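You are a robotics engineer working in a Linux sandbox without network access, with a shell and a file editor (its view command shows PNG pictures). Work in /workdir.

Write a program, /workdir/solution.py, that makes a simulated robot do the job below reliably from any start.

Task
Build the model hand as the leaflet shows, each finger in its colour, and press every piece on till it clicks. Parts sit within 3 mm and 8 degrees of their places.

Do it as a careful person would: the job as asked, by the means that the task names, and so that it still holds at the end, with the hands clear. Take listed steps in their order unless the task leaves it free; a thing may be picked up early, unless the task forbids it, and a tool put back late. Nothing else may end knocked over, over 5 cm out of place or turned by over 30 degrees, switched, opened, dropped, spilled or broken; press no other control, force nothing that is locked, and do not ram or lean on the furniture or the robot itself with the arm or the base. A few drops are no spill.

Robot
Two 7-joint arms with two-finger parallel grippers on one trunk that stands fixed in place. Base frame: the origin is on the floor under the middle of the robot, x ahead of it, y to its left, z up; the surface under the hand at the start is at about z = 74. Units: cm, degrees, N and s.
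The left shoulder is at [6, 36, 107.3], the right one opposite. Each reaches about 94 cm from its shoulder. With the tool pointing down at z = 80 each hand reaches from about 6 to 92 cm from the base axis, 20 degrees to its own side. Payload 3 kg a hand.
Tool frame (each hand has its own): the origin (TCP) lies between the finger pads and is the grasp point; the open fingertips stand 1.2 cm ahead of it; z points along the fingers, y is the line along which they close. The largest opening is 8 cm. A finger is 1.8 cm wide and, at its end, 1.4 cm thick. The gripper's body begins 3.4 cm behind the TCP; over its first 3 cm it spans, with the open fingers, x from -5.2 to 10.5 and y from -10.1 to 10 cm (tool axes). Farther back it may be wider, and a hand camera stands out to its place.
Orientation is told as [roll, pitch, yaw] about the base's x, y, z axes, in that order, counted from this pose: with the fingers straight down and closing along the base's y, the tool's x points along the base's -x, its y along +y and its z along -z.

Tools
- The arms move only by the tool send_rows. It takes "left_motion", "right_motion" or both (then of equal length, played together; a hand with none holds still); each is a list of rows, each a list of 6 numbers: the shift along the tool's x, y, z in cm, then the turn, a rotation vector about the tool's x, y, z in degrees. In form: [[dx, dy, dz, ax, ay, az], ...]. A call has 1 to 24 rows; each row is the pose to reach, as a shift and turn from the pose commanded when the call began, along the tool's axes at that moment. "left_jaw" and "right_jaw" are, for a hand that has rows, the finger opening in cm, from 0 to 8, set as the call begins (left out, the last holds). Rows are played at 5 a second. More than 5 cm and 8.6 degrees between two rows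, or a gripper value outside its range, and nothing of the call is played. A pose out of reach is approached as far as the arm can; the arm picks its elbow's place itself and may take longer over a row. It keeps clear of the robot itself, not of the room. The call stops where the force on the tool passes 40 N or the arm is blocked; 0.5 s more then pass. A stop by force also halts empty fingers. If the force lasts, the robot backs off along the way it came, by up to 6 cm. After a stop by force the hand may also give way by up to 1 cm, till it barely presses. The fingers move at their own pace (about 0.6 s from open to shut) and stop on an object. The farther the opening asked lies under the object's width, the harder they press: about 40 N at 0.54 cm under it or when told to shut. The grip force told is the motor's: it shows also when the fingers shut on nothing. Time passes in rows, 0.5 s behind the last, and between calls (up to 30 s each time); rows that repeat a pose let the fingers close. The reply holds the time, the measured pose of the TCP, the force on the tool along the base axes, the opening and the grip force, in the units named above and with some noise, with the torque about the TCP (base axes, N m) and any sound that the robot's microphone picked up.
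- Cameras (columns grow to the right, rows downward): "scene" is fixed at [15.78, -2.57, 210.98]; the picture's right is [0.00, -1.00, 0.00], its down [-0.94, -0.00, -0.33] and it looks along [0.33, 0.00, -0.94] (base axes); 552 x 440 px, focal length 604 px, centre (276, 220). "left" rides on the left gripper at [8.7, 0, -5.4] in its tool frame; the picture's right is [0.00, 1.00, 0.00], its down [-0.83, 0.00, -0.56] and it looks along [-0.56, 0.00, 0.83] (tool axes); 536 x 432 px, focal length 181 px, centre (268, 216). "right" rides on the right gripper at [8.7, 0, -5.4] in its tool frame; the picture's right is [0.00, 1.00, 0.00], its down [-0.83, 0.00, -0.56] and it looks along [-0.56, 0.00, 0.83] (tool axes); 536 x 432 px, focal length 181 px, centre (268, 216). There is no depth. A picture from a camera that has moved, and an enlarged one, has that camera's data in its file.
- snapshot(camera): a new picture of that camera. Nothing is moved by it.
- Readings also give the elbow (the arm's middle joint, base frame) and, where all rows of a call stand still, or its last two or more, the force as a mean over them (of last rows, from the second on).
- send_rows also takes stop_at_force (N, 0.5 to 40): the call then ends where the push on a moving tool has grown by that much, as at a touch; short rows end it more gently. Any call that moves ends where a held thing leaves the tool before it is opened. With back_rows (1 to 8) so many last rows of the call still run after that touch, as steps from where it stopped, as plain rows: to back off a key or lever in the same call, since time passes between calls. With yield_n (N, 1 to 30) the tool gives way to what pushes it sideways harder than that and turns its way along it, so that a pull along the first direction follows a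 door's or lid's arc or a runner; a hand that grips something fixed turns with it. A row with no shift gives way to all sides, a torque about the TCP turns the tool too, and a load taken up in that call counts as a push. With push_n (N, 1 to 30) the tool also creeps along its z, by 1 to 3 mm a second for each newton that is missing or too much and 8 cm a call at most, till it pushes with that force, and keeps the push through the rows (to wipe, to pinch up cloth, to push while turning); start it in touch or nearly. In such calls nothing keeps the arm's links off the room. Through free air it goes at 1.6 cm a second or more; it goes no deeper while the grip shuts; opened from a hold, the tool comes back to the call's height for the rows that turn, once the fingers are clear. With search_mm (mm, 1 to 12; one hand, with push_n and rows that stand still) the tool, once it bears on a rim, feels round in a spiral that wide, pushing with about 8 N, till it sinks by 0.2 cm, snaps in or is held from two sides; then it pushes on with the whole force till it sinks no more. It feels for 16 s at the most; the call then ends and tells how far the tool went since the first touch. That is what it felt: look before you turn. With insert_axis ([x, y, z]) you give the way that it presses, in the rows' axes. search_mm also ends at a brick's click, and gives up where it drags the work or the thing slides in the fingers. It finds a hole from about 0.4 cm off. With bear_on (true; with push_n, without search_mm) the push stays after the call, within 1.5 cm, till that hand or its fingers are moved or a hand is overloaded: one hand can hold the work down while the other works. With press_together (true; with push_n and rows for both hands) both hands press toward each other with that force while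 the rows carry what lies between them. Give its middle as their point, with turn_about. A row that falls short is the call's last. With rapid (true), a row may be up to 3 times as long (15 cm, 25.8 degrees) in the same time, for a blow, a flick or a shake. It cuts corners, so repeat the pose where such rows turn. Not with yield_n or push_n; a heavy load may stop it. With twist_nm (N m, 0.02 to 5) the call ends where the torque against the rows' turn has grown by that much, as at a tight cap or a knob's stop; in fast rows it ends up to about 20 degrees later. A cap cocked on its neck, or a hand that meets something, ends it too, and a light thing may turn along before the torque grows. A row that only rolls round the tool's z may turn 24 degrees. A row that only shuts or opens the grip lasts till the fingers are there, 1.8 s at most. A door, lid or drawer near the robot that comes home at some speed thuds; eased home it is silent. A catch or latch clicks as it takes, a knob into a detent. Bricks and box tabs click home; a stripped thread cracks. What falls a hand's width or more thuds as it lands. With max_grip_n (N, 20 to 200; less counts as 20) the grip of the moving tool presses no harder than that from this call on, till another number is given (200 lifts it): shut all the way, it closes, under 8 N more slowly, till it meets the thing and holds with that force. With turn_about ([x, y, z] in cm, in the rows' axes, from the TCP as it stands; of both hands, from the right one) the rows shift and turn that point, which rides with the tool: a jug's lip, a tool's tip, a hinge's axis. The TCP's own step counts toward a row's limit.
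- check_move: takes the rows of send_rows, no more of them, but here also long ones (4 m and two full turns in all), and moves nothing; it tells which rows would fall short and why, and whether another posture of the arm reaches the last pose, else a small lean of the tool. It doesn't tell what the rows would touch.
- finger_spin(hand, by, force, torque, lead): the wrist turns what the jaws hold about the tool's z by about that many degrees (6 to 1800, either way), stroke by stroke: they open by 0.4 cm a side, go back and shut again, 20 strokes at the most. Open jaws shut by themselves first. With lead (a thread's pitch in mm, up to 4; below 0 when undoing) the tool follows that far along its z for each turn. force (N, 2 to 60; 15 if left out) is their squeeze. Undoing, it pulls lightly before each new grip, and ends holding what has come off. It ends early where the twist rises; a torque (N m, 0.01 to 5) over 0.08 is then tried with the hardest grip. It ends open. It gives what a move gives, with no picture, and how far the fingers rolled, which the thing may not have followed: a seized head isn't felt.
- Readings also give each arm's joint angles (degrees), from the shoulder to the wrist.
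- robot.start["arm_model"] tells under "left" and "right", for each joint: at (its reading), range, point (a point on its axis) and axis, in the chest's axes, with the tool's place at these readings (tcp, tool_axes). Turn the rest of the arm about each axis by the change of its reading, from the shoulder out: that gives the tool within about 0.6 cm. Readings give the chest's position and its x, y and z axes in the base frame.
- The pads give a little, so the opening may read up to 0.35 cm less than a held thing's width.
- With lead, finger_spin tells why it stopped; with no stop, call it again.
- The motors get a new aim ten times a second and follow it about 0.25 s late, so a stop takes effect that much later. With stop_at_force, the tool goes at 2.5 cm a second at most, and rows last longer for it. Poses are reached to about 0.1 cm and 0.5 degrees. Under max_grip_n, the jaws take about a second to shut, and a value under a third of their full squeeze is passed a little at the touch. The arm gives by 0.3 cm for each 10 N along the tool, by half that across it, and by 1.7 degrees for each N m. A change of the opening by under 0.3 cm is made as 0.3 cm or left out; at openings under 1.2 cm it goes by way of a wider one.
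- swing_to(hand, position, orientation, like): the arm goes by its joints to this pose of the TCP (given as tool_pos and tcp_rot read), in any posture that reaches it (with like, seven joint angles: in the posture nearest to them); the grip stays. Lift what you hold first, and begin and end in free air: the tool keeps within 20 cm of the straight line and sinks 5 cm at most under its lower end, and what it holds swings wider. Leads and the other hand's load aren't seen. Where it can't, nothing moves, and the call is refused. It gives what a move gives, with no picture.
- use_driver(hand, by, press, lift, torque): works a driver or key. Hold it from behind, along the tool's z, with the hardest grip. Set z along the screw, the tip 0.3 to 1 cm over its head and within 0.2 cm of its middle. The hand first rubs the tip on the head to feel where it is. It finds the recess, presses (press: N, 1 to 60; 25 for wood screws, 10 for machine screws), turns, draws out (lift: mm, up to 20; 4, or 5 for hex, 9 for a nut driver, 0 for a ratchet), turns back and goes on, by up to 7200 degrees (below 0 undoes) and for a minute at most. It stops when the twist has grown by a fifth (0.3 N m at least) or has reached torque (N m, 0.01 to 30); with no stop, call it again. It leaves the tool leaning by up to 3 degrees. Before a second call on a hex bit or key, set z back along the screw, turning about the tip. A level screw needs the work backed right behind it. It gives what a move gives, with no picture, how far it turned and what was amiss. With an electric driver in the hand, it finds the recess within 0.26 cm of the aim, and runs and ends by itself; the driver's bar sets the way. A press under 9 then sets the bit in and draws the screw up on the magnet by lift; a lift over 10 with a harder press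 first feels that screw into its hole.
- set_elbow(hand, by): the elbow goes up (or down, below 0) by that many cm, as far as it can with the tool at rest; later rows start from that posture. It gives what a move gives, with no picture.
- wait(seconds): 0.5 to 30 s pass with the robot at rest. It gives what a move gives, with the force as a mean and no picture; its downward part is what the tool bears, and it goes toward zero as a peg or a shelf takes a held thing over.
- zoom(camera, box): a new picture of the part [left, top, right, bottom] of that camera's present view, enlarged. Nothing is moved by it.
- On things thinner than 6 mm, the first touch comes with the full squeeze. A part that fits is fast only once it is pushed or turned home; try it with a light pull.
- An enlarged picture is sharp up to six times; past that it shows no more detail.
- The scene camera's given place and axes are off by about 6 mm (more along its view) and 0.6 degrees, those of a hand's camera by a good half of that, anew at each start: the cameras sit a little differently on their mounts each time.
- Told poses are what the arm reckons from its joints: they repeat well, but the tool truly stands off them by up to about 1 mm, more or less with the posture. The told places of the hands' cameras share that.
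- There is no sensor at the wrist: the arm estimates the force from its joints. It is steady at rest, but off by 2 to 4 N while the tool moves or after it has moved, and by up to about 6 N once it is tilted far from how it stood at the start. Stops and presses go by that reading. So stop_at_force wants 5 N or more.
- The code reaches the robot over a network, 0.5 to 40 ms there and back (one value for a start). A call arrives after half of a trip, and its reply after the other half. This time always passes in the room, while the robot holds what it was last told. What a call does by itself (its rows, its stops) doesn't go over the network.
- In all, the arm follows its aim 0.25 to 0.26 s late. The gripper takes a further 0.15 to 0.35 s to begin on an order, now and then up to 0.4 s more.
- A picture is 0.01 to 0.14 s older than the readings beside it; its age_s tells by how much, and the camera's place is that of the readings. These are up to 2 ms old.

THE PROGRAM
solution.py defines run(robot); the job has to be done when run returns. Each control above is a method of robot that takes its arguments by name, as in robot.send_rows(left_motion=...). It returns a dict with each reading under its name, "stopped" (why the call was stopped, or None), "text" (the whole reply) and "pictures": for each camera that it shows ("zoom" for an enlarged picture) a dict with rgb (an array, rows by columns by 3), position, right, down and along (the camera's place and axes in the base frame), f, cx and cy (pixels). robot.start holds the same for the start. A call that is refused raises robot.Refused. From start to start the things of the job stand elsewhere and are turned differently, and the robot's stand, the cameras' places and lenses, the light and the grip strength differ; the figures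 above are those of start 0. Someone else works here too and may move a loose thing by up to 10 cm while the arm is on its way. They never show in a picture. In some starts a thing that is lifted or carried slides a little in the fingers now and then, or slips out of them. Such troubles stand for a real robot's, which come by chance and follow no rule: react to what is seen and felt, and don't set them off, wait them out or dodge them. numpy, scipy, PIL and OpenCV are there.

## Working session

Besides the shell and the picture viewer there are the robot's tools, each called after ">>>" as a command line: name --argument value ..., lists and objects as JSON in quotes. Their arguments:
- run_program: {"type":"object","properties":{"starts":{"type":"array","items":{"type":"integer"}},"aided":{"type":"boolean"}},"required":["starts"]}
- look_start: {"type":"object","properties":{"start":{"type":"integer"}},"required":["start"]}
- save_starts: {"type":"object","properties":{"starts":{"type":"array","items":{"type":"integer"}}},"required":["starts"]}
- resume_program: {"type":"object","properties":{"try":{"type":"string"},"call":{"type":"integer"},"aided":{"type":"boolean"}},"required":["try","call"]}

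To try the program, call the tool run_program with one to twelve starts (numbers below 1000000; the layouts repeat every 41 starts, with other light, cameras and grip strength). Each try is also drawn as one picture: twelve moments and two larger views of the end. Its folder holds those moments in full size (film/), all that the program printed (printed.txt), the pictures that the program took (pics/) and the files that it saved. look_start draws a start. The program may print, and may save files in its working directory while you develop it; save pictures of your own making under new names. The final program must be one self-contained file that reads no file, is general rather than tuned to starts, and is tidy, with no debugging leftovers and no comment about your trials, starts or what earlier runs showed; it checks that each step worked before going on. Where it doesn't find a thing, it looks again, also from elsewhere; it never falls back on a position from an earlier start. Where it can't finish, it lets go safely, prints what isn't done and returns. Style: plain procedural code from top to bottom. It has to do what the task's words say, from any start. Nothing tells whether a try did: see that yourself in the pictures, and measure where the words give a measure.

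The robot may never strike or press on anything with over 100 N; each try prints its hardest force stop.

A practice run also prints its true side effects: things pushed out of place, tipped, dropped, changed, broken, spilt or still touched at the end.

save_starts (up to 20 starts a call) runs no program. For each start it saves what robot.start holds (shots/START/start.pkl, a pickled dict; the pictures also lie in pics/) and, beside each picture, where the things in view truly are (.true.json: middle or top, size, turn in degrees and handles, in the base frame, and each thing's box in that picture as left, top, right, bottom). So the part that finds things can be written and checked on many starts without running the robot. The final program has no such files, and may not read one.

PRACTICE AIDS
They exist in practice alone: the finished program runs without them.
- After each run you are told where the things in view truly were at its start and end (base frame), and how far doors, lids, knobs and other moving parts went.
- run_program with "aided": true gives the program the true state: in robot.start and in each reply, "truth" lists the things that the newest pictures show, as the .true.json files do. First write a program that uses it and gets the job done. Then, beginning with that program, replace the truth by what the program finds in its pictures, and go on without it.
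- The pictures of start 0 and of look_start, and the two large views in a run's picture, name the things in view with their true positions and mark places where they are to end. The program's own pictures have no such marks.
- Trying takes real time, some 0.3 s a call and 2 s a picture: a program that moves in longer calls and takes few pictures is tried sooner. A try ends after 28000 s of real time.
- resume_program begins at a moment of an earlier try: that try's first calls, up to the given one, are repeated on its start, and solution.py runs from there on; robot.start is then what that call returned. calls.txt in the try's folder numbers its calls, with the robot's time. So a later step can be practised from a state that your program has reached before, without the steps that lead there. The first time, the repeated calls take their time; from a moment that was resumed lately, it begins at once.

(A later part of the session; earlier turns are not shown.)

View /workdir/tmp/a.png

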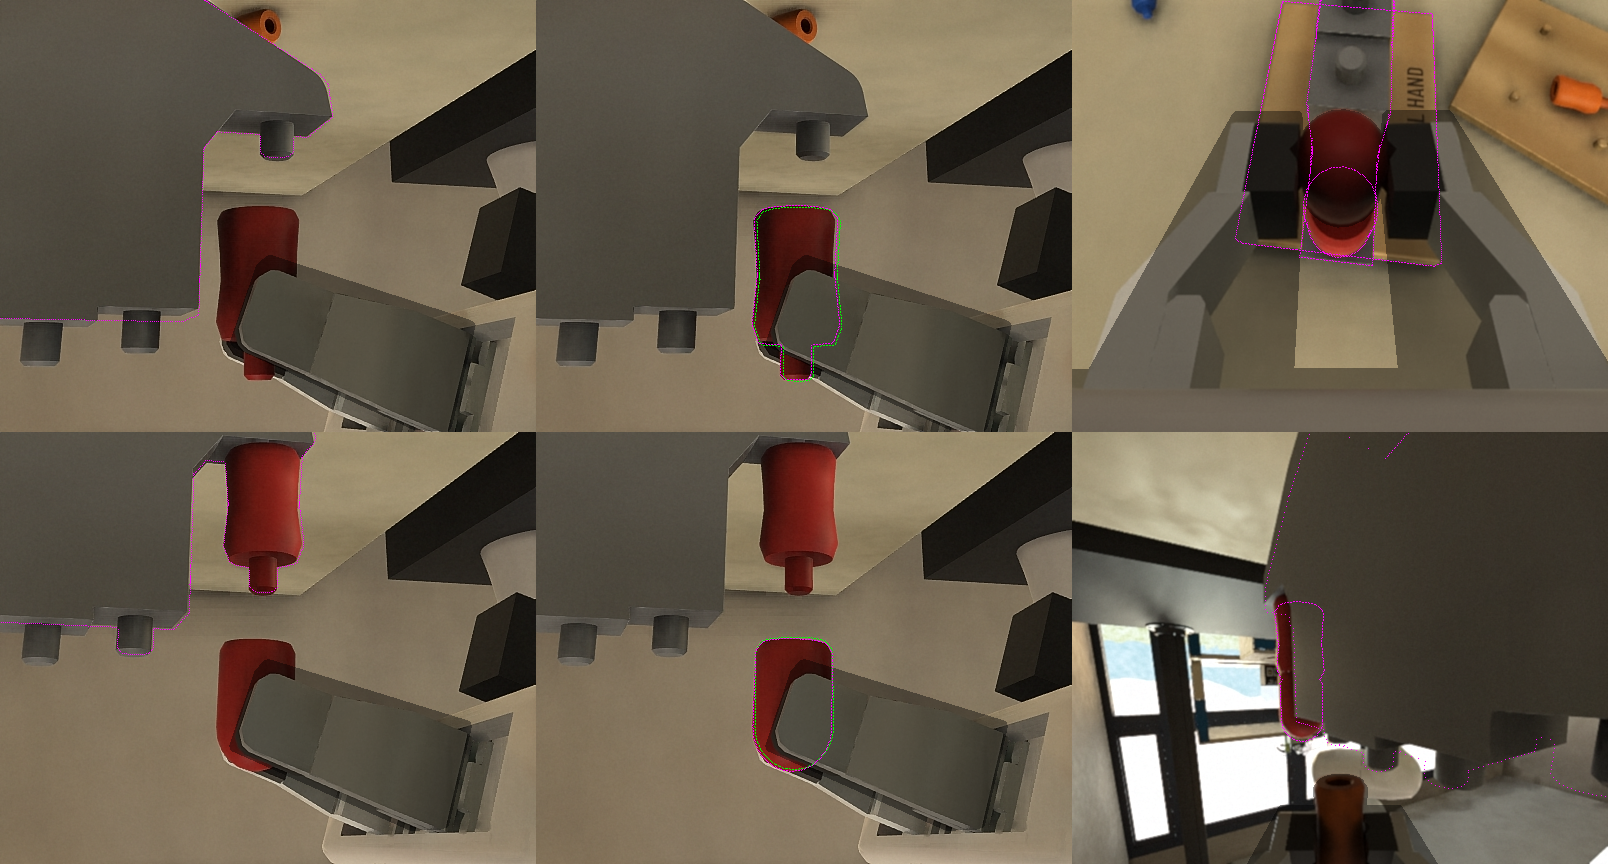

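```bash
cd /workdir; ls; wc -l dev/*.py; cat dev/build.py; cat dev/p1_models.py
```

```text
dev
pics
runs
shots
solution.py
start0
tmp
   17 dev/build.py
   72 dev/debug.py
   76 dev/lib.py
  179 dev/p1_models.py
  201 dev/p2_see.py
  253 dev/p3_find.py
  332 dev/p4_plan.py
  173 dev/p5_move.py
  177 dev/p6_look.py
  295 dev/p7_job.py
 1775 total
"""build.py final | build.py [LAST=n] [PATIENCE=n] [resume=path/to/cNN.pkl]"""
import glob,sys,re,pickle,zlib,base64
src=''.join(open(f).read() for f in sorted(glob.glob('/workdir/dev/p[0-9]_*.py')))
if sys.argv[1:]==['final']:
    src=''.join(l for l in src.splitlines(True) if not l.rstrip().endswith('# dbg'))
else:
    opt={'LAST':'16','PATIENCE':'99','RESUME':'None'}
    for a in sys.argv[1:]:
        k,v=a.split('=')
        if k=='resume':
            c=pickle.load(open(v,'rb'))
            for h in ('left','right'): c[0][h]['first']['rgb']=c[0][h]['first']['rgb']*0
            opt['RESUME']=repr(base64.b64encode(zlib.compress(pickle.dumps(c))).decode()); print('resume at call',c[2])
        else: opt[k]=v
    dbg=open('/workdir/dev/debug.py').read().replace('exec(OPTIONS)','\n'.join(f'{k} = {v}' for k,v in opt.items()))
    src=src+'\n\n'+dbg
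open('/workdir/solution.py','w').write(src); compile(src,'s','exec'); print(len(src.splitlines()),'lines')
"""Builds the model hand: palm on the stand, then thumb, knuckles, middle joints and tips.

Units are cm and degrees. A pose is a 4 x 4 matrix, a shape a list of convex
parts (arrays of corners), and a cloud an array of points on surfaces.
"""
import itertools

import cv2
import numpy as np
from scipy import ndimage
from scipy.optimize import linear_sum_assignment
from scipy.spatial import ConvexHull, cKDTree
from scipy.spatial.distance import cdist
from scipy.spatial.transform import Rotation

# ---------------------------------------------------------------- the kit

TABLE = 74.0
SIDE = {'left': 1, 'right': -1}
OTHER = {'left': 'right', 'right': 'left'}

# (colour, kind): radius, length of the body, radius of the peg on top; in the leaflet's order.
PIECES = {
    ('red', 'knuckle'): (1.10, 3.1, 0.375), ('red', 'tip'): (1.00, 3.0, 0),
    ('orange', 'knuckle'): (0.98, 3.7, 0.375), ('yellow', 'knuckle'): (0.98, 4.1, 0.375),
    ('green', 'knuckle'): (0.98, 3.8, 0.375), ('blue', 'knuckle'): (0.93, 3.1, 0.375),
    ('orange', 'middle'): (0.90, 2.4, 0.3), ('yellow', 'middle'): (0.90, 2.7, 0.3),
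    ('green', 'middle'): (0.90, 2.5, 0.3), ('blue', 'middle'): (0.85, 2.1, 0.3),
    ('orange', 'tip'): (0.83, 2.4, 0), ('yellow', 'tip'): (0.83, 2.5, 0),
    ('green', 'tip'): (0.83, 2.4, 0), ('blue', 'tip'): (0.78, 2.2, 0),
}
PEG = 0.8
# The palm's frame: origin under the wrist, x from the thumb to the little finger, z up.
PALM_PEGS = {'red': (-6.8, 3.6), 'orange': (-3.45, 8.4), 'yellow': (-1.15, 8.7),
             'green': (1.15, 8.4), 'blue': (3.45, 7.7)}
PALM_FACES = [
    [(-2.4, 0), (2.45, 0), (3.9, 1.8), (4.25, 2.55), (4.6, 7.7), (-4.6, 7.7), (-4.6, 0.75)],
    [(-4.5, 0.7), (-7.7, 2.5), (-7.9, 2.75), (-8.0, 3.6), (-4.5, 3.6)],
    [(-5.4, 3.55), (-4.6, 4.6), (-4.0, 4.6), (-4.0, 3.55)],
    [(-4.6, 7.0), (-4.6, 8.4), (2.3, 8.4), (2.3, 7.0)],
    [(-2.3, 8.0), (-2.3, 8.7), (0, 8.7), (0, 8.0)],
]
PALM_MIDDLE = np.array([-0.7, 0, 4.5])
STUMP_TOP = 6.2


# ---------------------------------------------------------------- poses and shapes

def unit(v):
    return np.asarray(v, float) / np.linalg.norm(v)


def heading(v):
    return np.degrees(np.arctan2(v[1], v[0]))


def wrap(angle):
    return (angle + 180) % 360 - 180


def shift(x=0.0, y=0.0, z=0.0):
    T = np.eye(4)
    T[:3, 3] = x, y, z
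    return T


def turn(x=0.0, y=0.0, z=0.0):
    """The pose that turns by this rotation vector."""
    T = np.eye(4)
    T[:3, :3] = cv2.Rodrigues(np.radians([x, y, z], dtype=float))[0]
    return T


def turn_of(T):
    return Rotation.from_matrix(T[:3, :3]).as_rotvec(degrees=True)


def turning(a, b):
    """The smallest turn that takes the direction a to b."""
    return turn(*Rotation.align_vectors(b, a)[0].as_rotvec(degrees=True))


def apart(a, b):
    """The distance and the angle between two poses."""
    return np.linalg.norm(a[:3, 3] - b[:3, 3]), np.linalg.norm(turn_of(np.linalg.inv(a) @ b))


def apply(T, points):
    return np.asarray(points) @ T[:3, :3].T + T[:3, 3]


def placed(T, shape):
    return [apply(T, part) for part in shape]


def lowest(T, parts):
    return apply(T, np.vstack(parts))[:, 2].min()


def raised(T, by):
    return shift(z=by) @ T


DOWN = turn(y=180)


def tool_pose(point, yaw, pitch=0.0):
    """Fingers closing level; with pitch > 0 they point along yaw, the camera underneath."""
    return shift(*point) @ turn(z=yaw) @ turn(y=-pitch) @ DOWN


def box(x0, x1, y0, y1, z0, z1):
    return np.array([(x, y, z) for x in (x0, x1) for y in (y0, y1) for z in (z0, z1)], float)


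def turned(profile, x=0.0, y=0.0):
    """A round convex part with an upright axis, from its (height, radius) profile."""
    a = np.radians(np.arange(0, 360, 18))
    return np.vstack([np.c_[x + r * np.cos(a), y + r * np.sin(a), z + 0 * a] for z, r in profile])


def peg(x, z, radius, length=PEG):
    return turned([(z - 0.3, radius), (z + length - 0.1, radius), (z + length, radius - 0.1)], x)


def piece_shape(radius, length, peg_radius):
    """A finger piece, its socket at the origin and its axis along z."""
    foot = [(0, 0.87 * radius), (0.2, radius)]
    if not peg_radius:
        dome = [(length - radius + radius * np.sin(a), radius * np.cos(a)) for a in np.radians(range(0, 91, 15))]
        return [turned(foot + dome)]
    waist = length / 2
    return [turned(foot + [(waist + 0.05, 0.9 * radius)]),
            turned([(waist - 0.05, 0.9 * radius), (length - 0.4, radius), (length, 0.85 * radius)]),
            peg(0, length, peg_radius)]


SHAPES = {name: piece_shape(*sizes) for name, sizes in PIECES.items()}
SHAPES['palm'] = ([np.array([(x, y, z) for x, z in face for y in (-1.2, 1.2)]) for face in PALM_FACES]
                  + [peg(x, z, 0.45) for x, z in PALM_PEGS.values()])
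# The stand has the palm's axes: the thick peg is on the thumb's side, at -x.
STAND_BASE = [box(-7, 7, -5, 5, 0, 2)]
STUMP = [np.vstack([turned([(2, 1)]) * (3.0, 2.1, 1), turned([(STUMP_TOP, 1)]) * (2.4, 1.5, 1)]),
         peg(-1, STUMP_TOP, 0.6, 1.4), peg(1, STUMP_TOP, 0.4, 1.4)]
SHAPES['stand'] = STAND_BASE + STUMP
# What else stands on the table: two dowel boards, the palm's rack and the leaflet on its easel.
for name, half, pins in (('long board', 10.5, (-7.5, -2.5, 2.5, 7.5)), ('short board', 8.0, (-5, 0, 5))):
    SHAPES[name] = [box(-half, half, -5.25, 5.25, 0, 1)] + [peg(x, 1, 0.3) + (0, y, 0) for x in pins for y in (-2.8, 2.8)]
SHAPES['rack'] = [box(-4.8, 4.8, -3.5, 3.5, 0, 0.8), box(-4.5, 4.5, 1.3, 2.1, 0, 3.2), box(-4.5, 4.5, -2.1, -1.3, 0, 3.2)]
SHAPES['leaflet'] = [np.vstack([box(0, 14, -21, 21, 0, 0), box(7, 10, -21, 21, 28, 28)])]


def places(stand):
    """Where each part belongs with the stand at this pose."""
    found = {'stand': stand, 'palm': stand @ shift(z=STUMP_TOP)}
    tops = {colour: found['palm'] @ shift(x, 0, z) for colour, (x, z) in PALM_PEGS.items()}
    for name, (_, length, _) in PIECES.items():
        found[name] = tops[name[0]]
        tops[name[0]] = found[name] @ shift(z=length)
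    return found


SHAPES['model'] = [part for name, T in places(np.eye(4)).items() for part in placed(T, SHAPES[name])]


def finger_shape(gap, sweep=0.0):
    """Both fingers in the tool frame; sweep adds the room that each crosses as it shuts."""
    inner, outer = gap / 2 - sweep, gap / 2
    finger = np.vstack([box(-0.9, 0.9, inner, outer + 1.4, 1.2, 1.2), box(-1.05, 1.05, inner, outer + 2.6, -3.4, -3.4)])
    return [finger, finger * (1, -1, 1)]


GRIPPER_BODY = [box(-1.9, 1.9, -10.1, 10.1, -9.5, -3.4), box(-5.2, -1.9, -1.6, 1.6, -8.5, -5.0),
                box(7.5, 11.0, -1.8, 1.8, -8.7, -5.1), box(1.9, 9.0, -1.2, 1.2, -10.5, -7.0),
                box(-4.4, 4.4, -4.4, 4.4, -16.0, -10.5)]
# The dark pads at the widest opening, and the camera's nominal mount, in the tool frame.
PAD = np.array([(0.74, 5.0, 1.08), (0.71, 4, 1.11), (-0.56, 4, 1.12), (-0.85, 4, 0.59), (-0.85, 4, -0.55),
                (-0.86, 4.85, -0.55), (0.74, 5.0, -0.49)])
MOUNT = shift(8.651, 0, -5.323) @ turn(y=-34.22) @ turn(z=90)
```

```bash
cd /workdir; cat dev/p2_see.py dev/p3_find.py
```

```text
# ---------------------------------------------------------------- pictures

# Colour sectors about the table's own colour: from, to (degrees) and the least saturation.
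HUES = {'red': (-22, 45, 0.45), 'orange': (-69, -22, 0.58), 'yellow': (-110, -69, 0.58),
        'green': (-200, -110, 0.40), 'blue': (80, 160, 0.48)}
BLUR = 1.0
COOL = np.array([-0.45, 0.89], np.float32)


def project(view, points):
    """Pixel places and depths of points."""
    p = (points - view['eye']) @ view['axes'].T
    depth = np.maximum(p[..., 2], 0.5)
    return view['centre'] + view['f'] * p[..., :2] / depth[..., None], depth


def on_level(view, pixels, z):
    """Where the rays through these pixels meet the level z."""
    pixels = np.asarray(pixels, float)
    rays = np.concatenate([(pixels - view['centre']) / view['f'], np.ones_like(pixels[..., :1])], -1) @ view['axes']
    return view['eye'] + rays * (z - view['eye'][2]) / np.minimum(rays[..., 2:], -0.02)


def sample(image, pixels, outside=0):
    pixels = np.asarray(pixels, np.float32)
    return cv2.remap(image, pixels[..., 0], pixels[..., 1], cv2.INTER_LINEAR, borderValue=outside)


def silhouette(view, parts):
    mask = np.zeros(view['light'].shape, np.uint8)
    for part in parts:
        corners = np.clip(project(view, part)[0], -3e4, 3e4) * 16
        cv2.fillConvexPoly(mask, cv2.convexHull(corners.astype(np.int32)), 1, shift=4)
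    return mask


def tool_of(picture):
    """The pose of the tool whose camera took this picture."""
    told = shift(*picture['position'])
    told[:3, :3] = np.c_[picture['right'], picture['down'], picture['along']]
    return told @ np.linalg.inv(MOUNT)


def make_view(picture, gap, camera, hiding=()):
    """A hand camera's picture: its corrected place, its colours against the table's, and what the gripper and these parts leave open."""
    tool = tool_of(picture)
    lens = tool @ camera['mount']
    colour = np.log(cv2.GaussianBlur(picture['rgb'].astype(np.float32), (0, 0), 0.8) + 6)
    view = {'tool': tool, 'eye': lens[:3, 3], 'axes': lens[:3, :3].T, 'f': picture['f'],
            'centre': np.array([picture['cx'], picture['cy']]) - 0.5, 'light': colour.mean(2),
            'chroma': colour[..., [0, 2]] - colour[..., [1]] - camera['table'], 'scores': {}}
    view['rgb'] = picture['rgb']  # dbg
    gripper = silhouette(view, placed(tool, finger_shape(gap) + GRIPPER_BODY[:1]) + list(hiding))
    view['open'] = (cv2.distanceTransform(1 - gripper, cv2.DIST_L2, 3) > view['f'] / 200).astype(np.float32)
    return view


def against_table(view):
    """Per pixel: its whiteness, and its coolness and brightness over those of the table round it, which sun and shade tint."""
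    both = np.dstack([view['chroma'] @ COOL, view['light']])
    few = both[::8, ::8]
    plain = ((np.linalg.norm(view['chroma'], axis=2) < 0.24) & (view['open'] > 0))[::8, ::8]
    usual = np.median(few[plain], 0) if plain.sum() > 50 else np.array([0, np.median(few[..., 1])], np.float32)
    white = (both - usual) @ np.array([1, 0.25], np.float32)
    plain &= abs(white[::8, ::8]) < 0.1
    half = max(6, int(13 / 8 * view['f'] / max(15, view['eye'][2] - TABLE)))
    ground = np.zeros((9, 11, 2), np.float32)
    for i, j in np.ndindex(9, 11):
        window = np.s_[max(0, 6 * i + 3 - half):6 * i + 3 + half, max(0, 6 * j + 3 - half):6 * j + 3 + half]
        ground[i, j] = np.median(few[window][plain[window]], 0) if plain[window].sum() > 10 else usual
    return white, *np.moveaxis(both - cv2.resize(ground, both.shape[1::-1]), 2, 0)


def colour_scores(view, colour):
    """Per pixel: how much it has this colour (above 0 if it has), and whether it tells anything (0 or 1)."""
    scores = view['scores']
    if colour in HUES and colour not in scores:
        red, blue = view['chroma'][..., 0], view['chroma'][..., 1]
        first, last, least = HUES[colour]
        inside = (np.degrees(np.arctan2(blue, red)) - first) % 360 < last - first
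        scores[colour] = np.where(inside, np.clip((np.hypot(red, blue) - least) / 0.2, -1, 1), -1), view['open']
    elif colour == 'any':
        scores.setdefault(colour, (np.dstack([view['light'], 1.5 * view['chroma']]) / np.float32(0.15), view['open']))
    elif colour not in scores:
        coloured = np.max([colour_scores(view, hue)[0] for hue in HUES], 0) > 0
        white, cool, light = against_table(view)
        grey = (cool - 0.1 * np.clip(light, -1.2, 0.5) - 0.1) / 0.05
        wood = (-cool - 0.12 * np.clip(light, -0.4, 0.6) - 0.15) / 0.08
        white = (white - 0.07) / 0.04
        for key, score, covered in (('grey', grey, coloured), ('white', white, coloured), ('wood', wood, coloured | (grey > 1))):
            scores[key] = np.clip(score, -2, 6 if key == 'grey' else 1), view['open'] * (1 - cv2.dilate(covered.astype(np.uint8), np.ones((5, 5))))
    return scores[colour]


def outline(view, parts, count=160):
    """Points along the silhouette of these parts, with their outward directions in the picture."""
    starts, ends = [], []
    for part in parts:
        hull = part[cv2.convexHull(project(view, part)[0].astype(np.float32), returnPoints=False)[:, 0]]
        starts.append(hull)
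        ends.append(np.roll(hull, -1, 0))
    starts, ends = np.vstack(starts), np.vstack(ends)
    runs = project(view, ends)[0] - project(view, starts)[0]
    lengths = np.linalg.norm(runs, axis=1) + 1e-9
    total = np.cumsum(lengths)
    along = np.arange(0.3, total[-1], max(1.5, total[-1] / count / len(parts) ** 0.5))
    i = np.searchsorted(total, along)
    points = ends[i] + (starts[i] - ends[i]) * ((total[i] - along) / lengths[i])[:, None]
    normals = runs[i][:, ::-1] * (1, -1) / lengths[i][:, None]
    if len(parts) > 1 and len(points):
        free = sample(silhouette(view, parts), [project(view, points)[0] + 2 * normals])[0] == 0
        points, normals = points[free], normals[free]
    return points, normals


def edge_offsets(view, colour, pixels, normals, reach):
    """How far along each normal the colour ends, or for 'any' changes (pixels); how clearly; and whether the place shows."""
    step = max(0.5, reach / 24)
    width = int(round(max(2.5, 0.2 * reach) / step))
    count = int(round(reach / step)) + width
    offsets = step * np.arange(-count, count + 1)
    lines = pixels[:, None] + offsets[:, None] * normals[:, None]
    score, known = (sample(image, lines) for image in colour_scores(view, colour))
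    drop = -ndimage.correlate1d(score, np.sign(np.arange(-width, width + 1)) / width, axis=1)
    drop = np.linalg.norm(drop, axis=2) if colour == 'any' else drop
    known = ndimage.minimum_filter1d(known, 2 * width + 1, axis=1) > 0.5
    peaks = known & (drop >= ndimage.maximum_filter1d(drop, 3, axis=1)) & (abs(offsets) <= reach)
    rows = np.arange(len(pixels))
    best = np.clip(np.argmax(peaks * np.minimum(drop, 4) * np.exp(-(offsets / reach) ** 2), 1), 1, 2 * count - 1)
    before, at, after = (drop[rows, best + k] for k in (-1, 0, 1))
    fine = np.clip((after - before) / np.maximum(2 * (2 * at - before - after), 1e-6), -0.5, 0.5)
    return offsets[best] + step * fine, np.clip(1.5 * at - 0.5, 0, 1) * peaks[rows, best], known[:, count]


def filling(T, shapes, views):
    """How far the shapes are filled with their colour in these views, from -1 to 1."""
    good = shown = 0.0
    for colour, parts in shapes.items():
        for view in views:
            mask = cv2.erode(silhouette(view, placed(T, parts)), np.ones((3, 3))) > 0
            score, known = colour_scores(view, colour)
            good += (np.clip(2 * score[mask], -1, 1) * known[mask]).sum()
            shown += known[mask].sum()
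    return good / max(shown, 10.0)


def fit(T, shapes, views, spread, reaches=(0.8, 0.5, 0.3, 0.2, 0.1, 0.1)):
    """Moves the pose T till the outlines of shapes {colour: parts} lie on the edges in the views.

    spread is how far T may be off: cm along and degrees about the base's axes. Each view may
    also be off sideways a little, the more the farther away, and blur may move all its edges in
    or out. Gives the fit's quality (0 to 1) and the pose.
    """
    middle = np.vstack([part for parts in shapes.values() for part in parts]).mean(0)
    play = [0.03 + 0.008 * max(0, np.linalg.norm(view['eye'] - apply(T, middle)) - 10) for view in views]
    prior = np.r_[spread[:3], np.radians(spread[3:]), np.ravel([(side, side, BLUR) for side in play])] ** -2.0
    gone = np.zeros(len(prior))
    eased = views
    for reach in reaches:
        centre = apply(T, middle)
        normal, pull = np.diag(prior), -prior * gone
        met, shown = 0.0, 1e-9
        for k, view in enumerate(eased):
            for colour, parts in shapes.items():
                points, normals = outline(view, placed(T, parts))
                if len(points) < 4:
                    continue
                pixels, depth = project(view, points)
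                pixel = depth.mean() / view['f']
                offsets, sure, known = edge_offsets(view, colour, pixels, normals, max(3.0, reach / pixel))
                errors = (offsets - gone[8 + 3 * k]) * depth / view['f']
                slant = (normals * (pixels - view['centre'])).sum(1) / view['f']
                push = normals @ view['axes'][:2] - slant[:, None] * view['axes'][2]
                J = np.zeros((len(points), len(prior)))
                J[:, :6] = np.c_[push, np.cross(points - centre, push)]
                J[:, 6 + 3 * k:9 + 3 * k] = np.c_[normals, depth / view['f']]
                weight = sure / (1 + (errors / max(0.4 * reach, pixel)) ** 2) * 40 / max(40, len(points))
                weight /= (0.015 + pixel + 0.1 * reach) ** 2
                normal += J.T @ (J * weight[:, None])
                pull += J.T @ (errors * weight)
                met += np.mean(sure * known * np.exp(-(errors / max(0.5 * reach, 0.05 + pixel)) ** 2)) / pixel
                shown += (0.7 * known.mean() + 0.3) / pixel
        step = np.linalg.solve(normal, pull)
        gone += step
        T = shift(*(centre + step[:3])) @ turn(*np.degrees(step[3:6])) @ shift(*-centre) @ T
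        slips = gone[6:].reshape(-1, 3)[:, :2]
        eased = [dict(view, eye=view['eye'] - slip @ view['axes'][:2]) for view, slip in zip(views, slips)]
    return met / shown * (1 if 'any' in shapes else np.clip(0.4 + filling(T, shapes, eased), 0, 1)), T


def true_mount(view):
    """Where the camera sits on the gripper, from its view of the open pads; None if they don't show clearly."""
    pads = {'pad': [PAD, PAD * (1, -1, 1)]}
    light = view['light']
    dark = np.percentile(light[silhouette(view, placed(view['tool'], pads['pad'])) > 0], 20)
    score = np.clip(((dark + np.median(light)) / 2 + 0.1 - light) / 0.2, -1, 1).astype(np.float32)
    view['scores']['pad'] = score, np.ones_like(score)
    quality, seen = fit(view['tool'], pads, [view], [1, 1, 1, 0.4, 0.4, 0.4], (1.0, 0.8, 0.5, 0.3, 0.2, 0.1, 0.1))
    return np.linalg.inv(seen) @ view['tool'] @ MOUNT if quality > 0.4 else None


# ---------------------------------------------------------------- finding things

CELL = 0.25
CORNER = np.array([10.0, -75.0])
GRID = CORNER + CELL * np.dstack(np.mgrid[:420, :600])
ON_TABLE = [1.5, 1.5, 0.01, 0.01, 0.01, 10]


def looks(name):
    """The parts of a thing that show its outline, by their colour."""
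    if name in PIECES:
        return {name[0]: SHAPES[name]}
    if name == 'palm':
        return {'grey': SHAPES[name]}
    return {'wood': SHAPES[name] if name == 'rack' else SHAPES[name][:1]}


def middle(name, T):
    return apply(T, PALM_MIDDLE if name == 'palm' else (0, 0, PIECES[name][1] / 2 if name in PIECES else 2))


def showing(views, point, size):
    """The sharpest views of a thing of this size at this point; a second from the same place only if the first cuts it off."""
    chosen, whole = [], []
    for view in sorted(views, key=lambda v: np.linalg.norm(point - v['eye']) / v['f']):
        pixel, depth = project(view, point)
        room = min(*pixel, *(np.array(view['light'].shape[::-1]) - pixel)) * depth / view['f']
        if room > -size / 4 and depth > 3 and all(np.linalg.norm(view['eye'] - eye) > 0.5 for eye in whole):
            chosen.append(view)
            whole += [view['eye']] * int(room > size / 2)
    return chosen[:4]


def colour_map(views, colour, z):
    """From above, at the level z: the middle one of the scores that the views give, 0 where none tells."""
    points = np.dstack([GRID, np.full(GRID.shape[:2], z)])
    maps = []
    for view in views:
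        score, known = (sample(image, project(view, points)[0]) for image in colour_scores(view, colour))
        maps.append(np.where(known > 0.9, score, np.inf))
    maps = np.sort(maps, 0)
    told = np.isfinite(maps).sum(0)
    return np.where(told > 0, np.take_along_axis(maps, np.maximum(told[None] - 1, 0) // 2, 0)[0], 0).astype(np.float32)


def best_rectangle(scores, length, width, angles):
    """The pose on the table of the rectangle that has the best scores inside and the worst round it."""
    small = cv2.resize(np.clip(scores, -1, 1), None, fx=0.5, fy=0.5, interpolation=cv2.INTER_AREA)
    x, y = 2 * CELL * np.mgrid[-50:51, -50:51]
    found = []
    for angle in angles:
        c, s = np.cos(np.radians(angle)), np.sin(np.radians(angle))
        beyond = np.maximum(abs(x * c + y * s) - length / 2, abs(y * c - x * s) - width / 2)
        fits = cv2.filter2D(small, -1, ((beyond < 0) - 0.6 * ((beyond > 0) & (beyond < 1.5))).astype(np.float32))
        i, j = np.unravel_index(np.argmax(fits), fits.shape)
        found.append((fits[i, j], angle, *GRID[2 * i, 2 * j]))
    _, angle, x, y = max(found)
    return shift(x, y, TABLE) @ turn(z=angle)


def footprint(parts, margin=0.0):
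    mask = np.zeros(GRID.shape[:2], np.uint8)
    for part in parts:
        cv2.fillConvexPoly(mask, cv2.convexHull(((part[:, 1::-1] - CORNER[::-1]) / CELL * 16).astype(np.int32)), 1, shift=4)
    return cv2.distanceTransform(1 - mask, cv2.DIST_L2, 3) <= margin / CELL


def table_edge(view, start, way):
    """How far from start the table goes along this way: to the first step in brightness or colour."""
    steps = np.arange(0, 30, 0.25)
    points = start + steps[:, None, None] * np.array(way) + np.arange(-7, 7, 0.5)[:, None] * np.cross(way, (0, 0, 1))
    pixels = project(view, points)[0]
    strip = np.median(np.dstack([sample(view['light'], pixels), 2 * sample(view['chroma'], pixels)]), 1)
    change = np.linalg.norm(strip[4:] - strip[:-4], axis=1) > 0.25
    return steps[np.argmax(change) + 3] if change.any() else steps[-1]


def open_table(edges, leaflet):
    """The cells of the table, without those behind the leaflet."""
    inside = (GRID[..., 0] > edges['near']) & (GRID[..., 1] < edges['left']) & (GRID[..., 1] > edges['right'])
    return inside & ~footprint(placed(leaflet, [box(0.3, 60, -21.5, 21.5, 0, 0)]))


def best_fit(name, guesses, views, spread, reaches):
    """Fits a thing roughly from each guess and finely from the best three; gives (quality, pose)."""
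    rough = sorted((fit(T, looks(name), views[:2], spread, reaches) for T in guesses), key=lambda found: -found[0])
    return max((fit(T, looks(name), views, spread) for _, T in rough[:3]), key=lambda found: found[0])


def share_out(fits, least):
    """From fits {(spot, name): (quality, pose)}, the pose for each name such that all go best with a spot of their own."""
    spots, names = (list(dict.fromkeys(key[k] for key in fits)) for k in (0, 1))
    gains = np.array([[max(0, fits[spot, name][0] - least) for name in names] for spot in spots]).reshape(len(spots), len(names))
    log('share', [fits[spots[i], names[j]][0] for i, j in zip(*linear_sum_assignment(-gains))])  # dbg
    return {names[j]: fits[spots[i], names[j]][1] for i, j in zip(*linear_sum_assignment(-gains)) if gains[i, j] > 0}


def find_leaflet(views):
    """The leaflet's pose: where its rim is white in these views and the ground just outside is not."""
    inside, outside = (np.array([(-out, y, max(0, -out)) for y in range(-20, 21)]
                                + [(z / 4, side * (21 + out), z) for side in (-1, 1) for z in range(1, 20)]) for out in (-0.6, 0.6))
    places = np.mgrid[70:100:0.5, -20:20:0.5, TABLE:TABLE + 1].reshape(3, -1, 1).transpose(1, 2, 0)
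    found = []
    for yaw in range(-24, 25, 2):
        gain = sum(sign * sample(np.clip(colour_scores(view, 'white')[0], -1, 1), project(view, places + apply(turn(z=yaw), rim))[0], -1)
                   for view in views for sign, rim in ((1, inside), (-1, outside))).sum(1)
        found.append((gain.max(), yaw, *places[gain.argmax(), 0]))
    _, yaw, x, y, z = max(found)
    return shift(x, y, z) @ turn(z=yaw)


def right_way_round(stand, views):
    """The stand's pose or that turned by half a turn, whichever has the lettering at -y."""
    x, y = np.mgrid[-3.5:3.5:0.1, 2.9:4.4:0.1]
    marks = {-1: [0.0], 1: [0.0]}
    for view in showing(views, stand[:3, 3], 12):
        clear = view['open'] * (1 - cv2.dilate(silhouette(view, placed(stand, STUMP)), np.ones((9, 9))))
        for side in marks:
            pixels = project(view, apply(stand, np.dstack([x, side * y, 0 * x + 2])))[0]
            light, seen = sample(view['light'], pixels), sample(clear, pixels) > 0.9
            if seen.mean() > 0.5:
                marks[side].append(np.median(abs(light[3:] - light[:-3])[seen[3:] & seen[:-3]]))
    log('s', [10 * max(marks[-1]), 10 * max(marks[1])])  # dbg
    return stand if max(marks[-1]) > max(marks[1]) else stand @ turn(z=180)


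def find_wooden(views, free):
    """The poses of the boards, the stand and the rack."""
    names = ('long board', 'short board', 'stand', 'rack')
    wood = np.where(free, colour_map(views, 'wood', TABLE + 1.2), -1)
    untried, fits = wood.copy(), {}
    for spot, size in enumerate(names):
        rough = best_rectangle(untried, *np.ptp(SHAPES[size][0], axis=0)[:2], range(0, 180, 5))
        seen = showing(views, rough[:3, 3], 18)
        near = np.where(footprint(placed(rough, SHAPES[size][:1]), 3), untried, -1)
        for name in names:
            T = best_rectangle(near, *np.ptp(SHAPES[name][0], axis=0)[:2], range(0, 180, 5))
            fits[spot, name] = fit(T, looks(name), seen, ON_TABLE, (1.5, 1.2, 0.8, 0.5, 0.3, 0.2)) if seen else (0, T)
        best = max(names, key=lambda name: fits[spot, name][0])
        untried[footprint(placed(fits[spot, best][1], SHAPES[best][:1]), 0.7)] = -1
    return share_out(fits, 0.25)


def find_palm(views, free, floor):
    """The palm's pose, lying on either face or upright on a grey patch within the free cells, or None."""
    grey = colour_map(views, 'grey', TABLE + 2.5)
    spots, found = [], [(0.4, None)]
    for least in (0, 2, 3.5):
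        labels, count = ndimage.label(ndimage.binary_opening((grey > least) & free, np.ones((5, 5))))
        for patch in (GRID[labels == k + 1] for k in range(count)):
            spot = patch.mean(0)
            if 8 < len(patch) * CELL ** 2 < 200 and all(np.linalg.norm(spot - other) > 1.5 for other in spots):
                spots.append(spot)
    for spot in spots:
        seen = showing(views, np.r_[spot, TABLE + 2], 14)
        guesses = [shift(*spot, TABLE + z) @ turn(z=yaw) @ turn(x=tilt) @ shift(*-PALM_MIDDLE)
                   for z, tilt in ((1.4, 90), (1.4, -90), (4.8, 0)) for yaw in range(0, 360, 30)]
        if seen:
            found.append(best_fit('palm', guesses, seen, [2, 2, 0.7, 8, 8, 25], (2, 1.5, 1, 0.7, 0.5)))
    log('palm', [round(f[0], 2) for f in found[1:]])  # dbg
    pose = max(found, key=lambda f: f[0])[1]
    return None if pose is None else grounded('palm', pose, floor, views)


def heights_at(heights, points):
    i, j = np.moveaxis(np.rint((points[..., :2] - CORNER) / CELL).astype(int), -1, 0)
    return heights[np.clip(i, 0, heights.shape[0] - 1), np.clip(j, 0, heights.shape[1] - 1)]


def piece_spots(views, colour, floor):
    """Where patches of this colour lie on the things whose heights floor gives: (point, heading of the patch)."""
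    spots = []
    for view in sorted(views, key=lambda v: (v['eye'][2] - TABLE) / v['f']):
        score, known = colour_scores(view, colour)
        count, labels = cv2.connectedComponents(((score > 0) & (known > 0) & ~view.get(colour, np.False_)).astype(np.uint8))
        for k in range(1, count):
            pixels = np.argwhere(labels == k)[:, ::-1]
            levels = TABLE + np.array([0.9, 1.9, 2.9])
            points = np.array([on_level(view, pixels.mean(0), z) for z in levels])
            area = len(pixels) * (project(view, points[0])[1] / view['f']) ** 2
            if not 1.2 < area < 60 or heights_at(floor, points[0]) > TABLE + 15:
                continue
            votes = [np.mean([np.prod([sample(image, [[project(other, point)[0]]]) for image in colour_scores(other, colour)])
                              for other in showing(views, point, 0) or [view]]) for point in points]
            votes -= 0.2 * abs(levels - 0.9 - heights_at(floor, points))
            point = points[np.argmax(votes)]
            if max(votes) > 0 and all(np.linalg.norm((point - other)[:2]) > 1.3 for other, _ in spots):
                flat = on_level(view, pixels, point[2])[:, :2]
                spots.append((point, heading(np.linalg.eigh(np.cov(flat.T))[1][:, 1])))
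    return spots


def fit_piece(name, point, yaw, views):
    """The best pose for this piece about a point: lying either way round, leaning or standing."""
    centre = shift(z=-PIECES[name][1] / 2 - (0.15 if PIECES[name][2] else 0))
    ways = [turn(z=yaw + extra) @ turn(y=90) for extra in (0, 180, 60, 120, 240, 300)] + [np.eye(4)]
    return best_fit(name, [shift(*point) @ way @ centre for way in ways], views, [1, 1, 0.5, 15, 15, 30], (1.0, 0.7, 0.4, 0.2))


def find_pieces(views, names, floor, built, near=None):
    """The poses of those of these pieces that show besides the built ones; with near = (point, radius), only there."""
    found = {}
    for colour in dict.fromkeys(name[0] for name in names):
        left = [name for name in names if name[0] == colour]
        for view in views:
            parts = [part for name, T in built.items() if name[0] == colour for part in placed(T, SHAPES[name])]
            view[colour] = ndimage.binary_dilation(silhouette(view, parts), iterations=10)
        for _ in range(2):
            fits = {}
            for spot, (point, yaw) in enumerate(piece_spots(views, colour, floor) if left else []):
                seen = showing(views, point, 5)
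                if seen and (near is None or np.linalg.norm((point - near[0])[:2]) < near[1]):
                    fits.update({(spot, name): fit_piece(name, point, yaw, seen) for name in left})
            for name, T in share_out(fits, 0.45).items():
                if all(np.linalg.norm(middle(name, T) - middle(*other)) > 1.3 for other in found.items()):
                    found[name] = grounded(name, T, floor, views)
                    left.remove(name)
                    for view in views:
                        view[colour] |= ndimage.binary_dilation(silhouette(view, placed(T, SHAPES[name])), iterations=3)
    return found


def grounded(name, T, floor, views):
    """A part's measured pose, never below the table; where it lies about flat on even ground, it is laid exactly so and fitted again."""
    centre = middle(name, T)
    if name == 'palm':
        half, up, lean, play = 1.2, T[:3, 1] * np.sign(T[2, 1]), 4.5, 0.35
    else:
        half, up, lean, play = 0.97 * PIECES[name][0], unit((0, 0, 1) - T[2, 2] * T[:3, 2] + 1e-9), 10, 0.7
    under = heights_at(floor, apply(T, CLOUDS[name]))
    ground = np.median(under)
    if np.mean(abs(under - ground) < 0.2) > 0.7 and up[2] > np.cos(np.radians(lean)) and abs(centre[2] - half - ground) < play:
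        flat = shift(*centre[:2], ground + half) @ turning(up, (0, 0, 1)) @ shift(*-centre) @ T
        return fit(flat, looks(name), showing(views, centre, 5), ON_TABLE)[1]
    return raised(T, max(0, TABLE - lowest(T, SHAPES[name])))


def height_map(things):
    """The height of the highest thing over each cell."""
    heights = np.full(GRID.shape[:2], TABLE, np.float32)
    for name, T in things.items():
        for part in placed(T, SHAPES[name]):
            low, high = ((edge[:2] - CORNER) / CELL for edge in (part.min(0), part.max(0)))
            window = tuple(slice(max(0, int(a)), max(0, int(b) + 2)) for a, b in zip(low, high))
            faces = ConvexHull(part).equations
            level = GRID[window] @ faces[:, :2].T + faces[:, 3] - 0.1
            up = faces[:, 2] > 0.02
            top = np.min(-level[..., up] / faces[up, 2], -1)
            inside = (level + top[..., None] * faces[:, 2]).max(-1) < 0.02
            heights[window] = np.where(inside, np.maximum(heights[window], top - 0.1), heights[window])
    return heights
```

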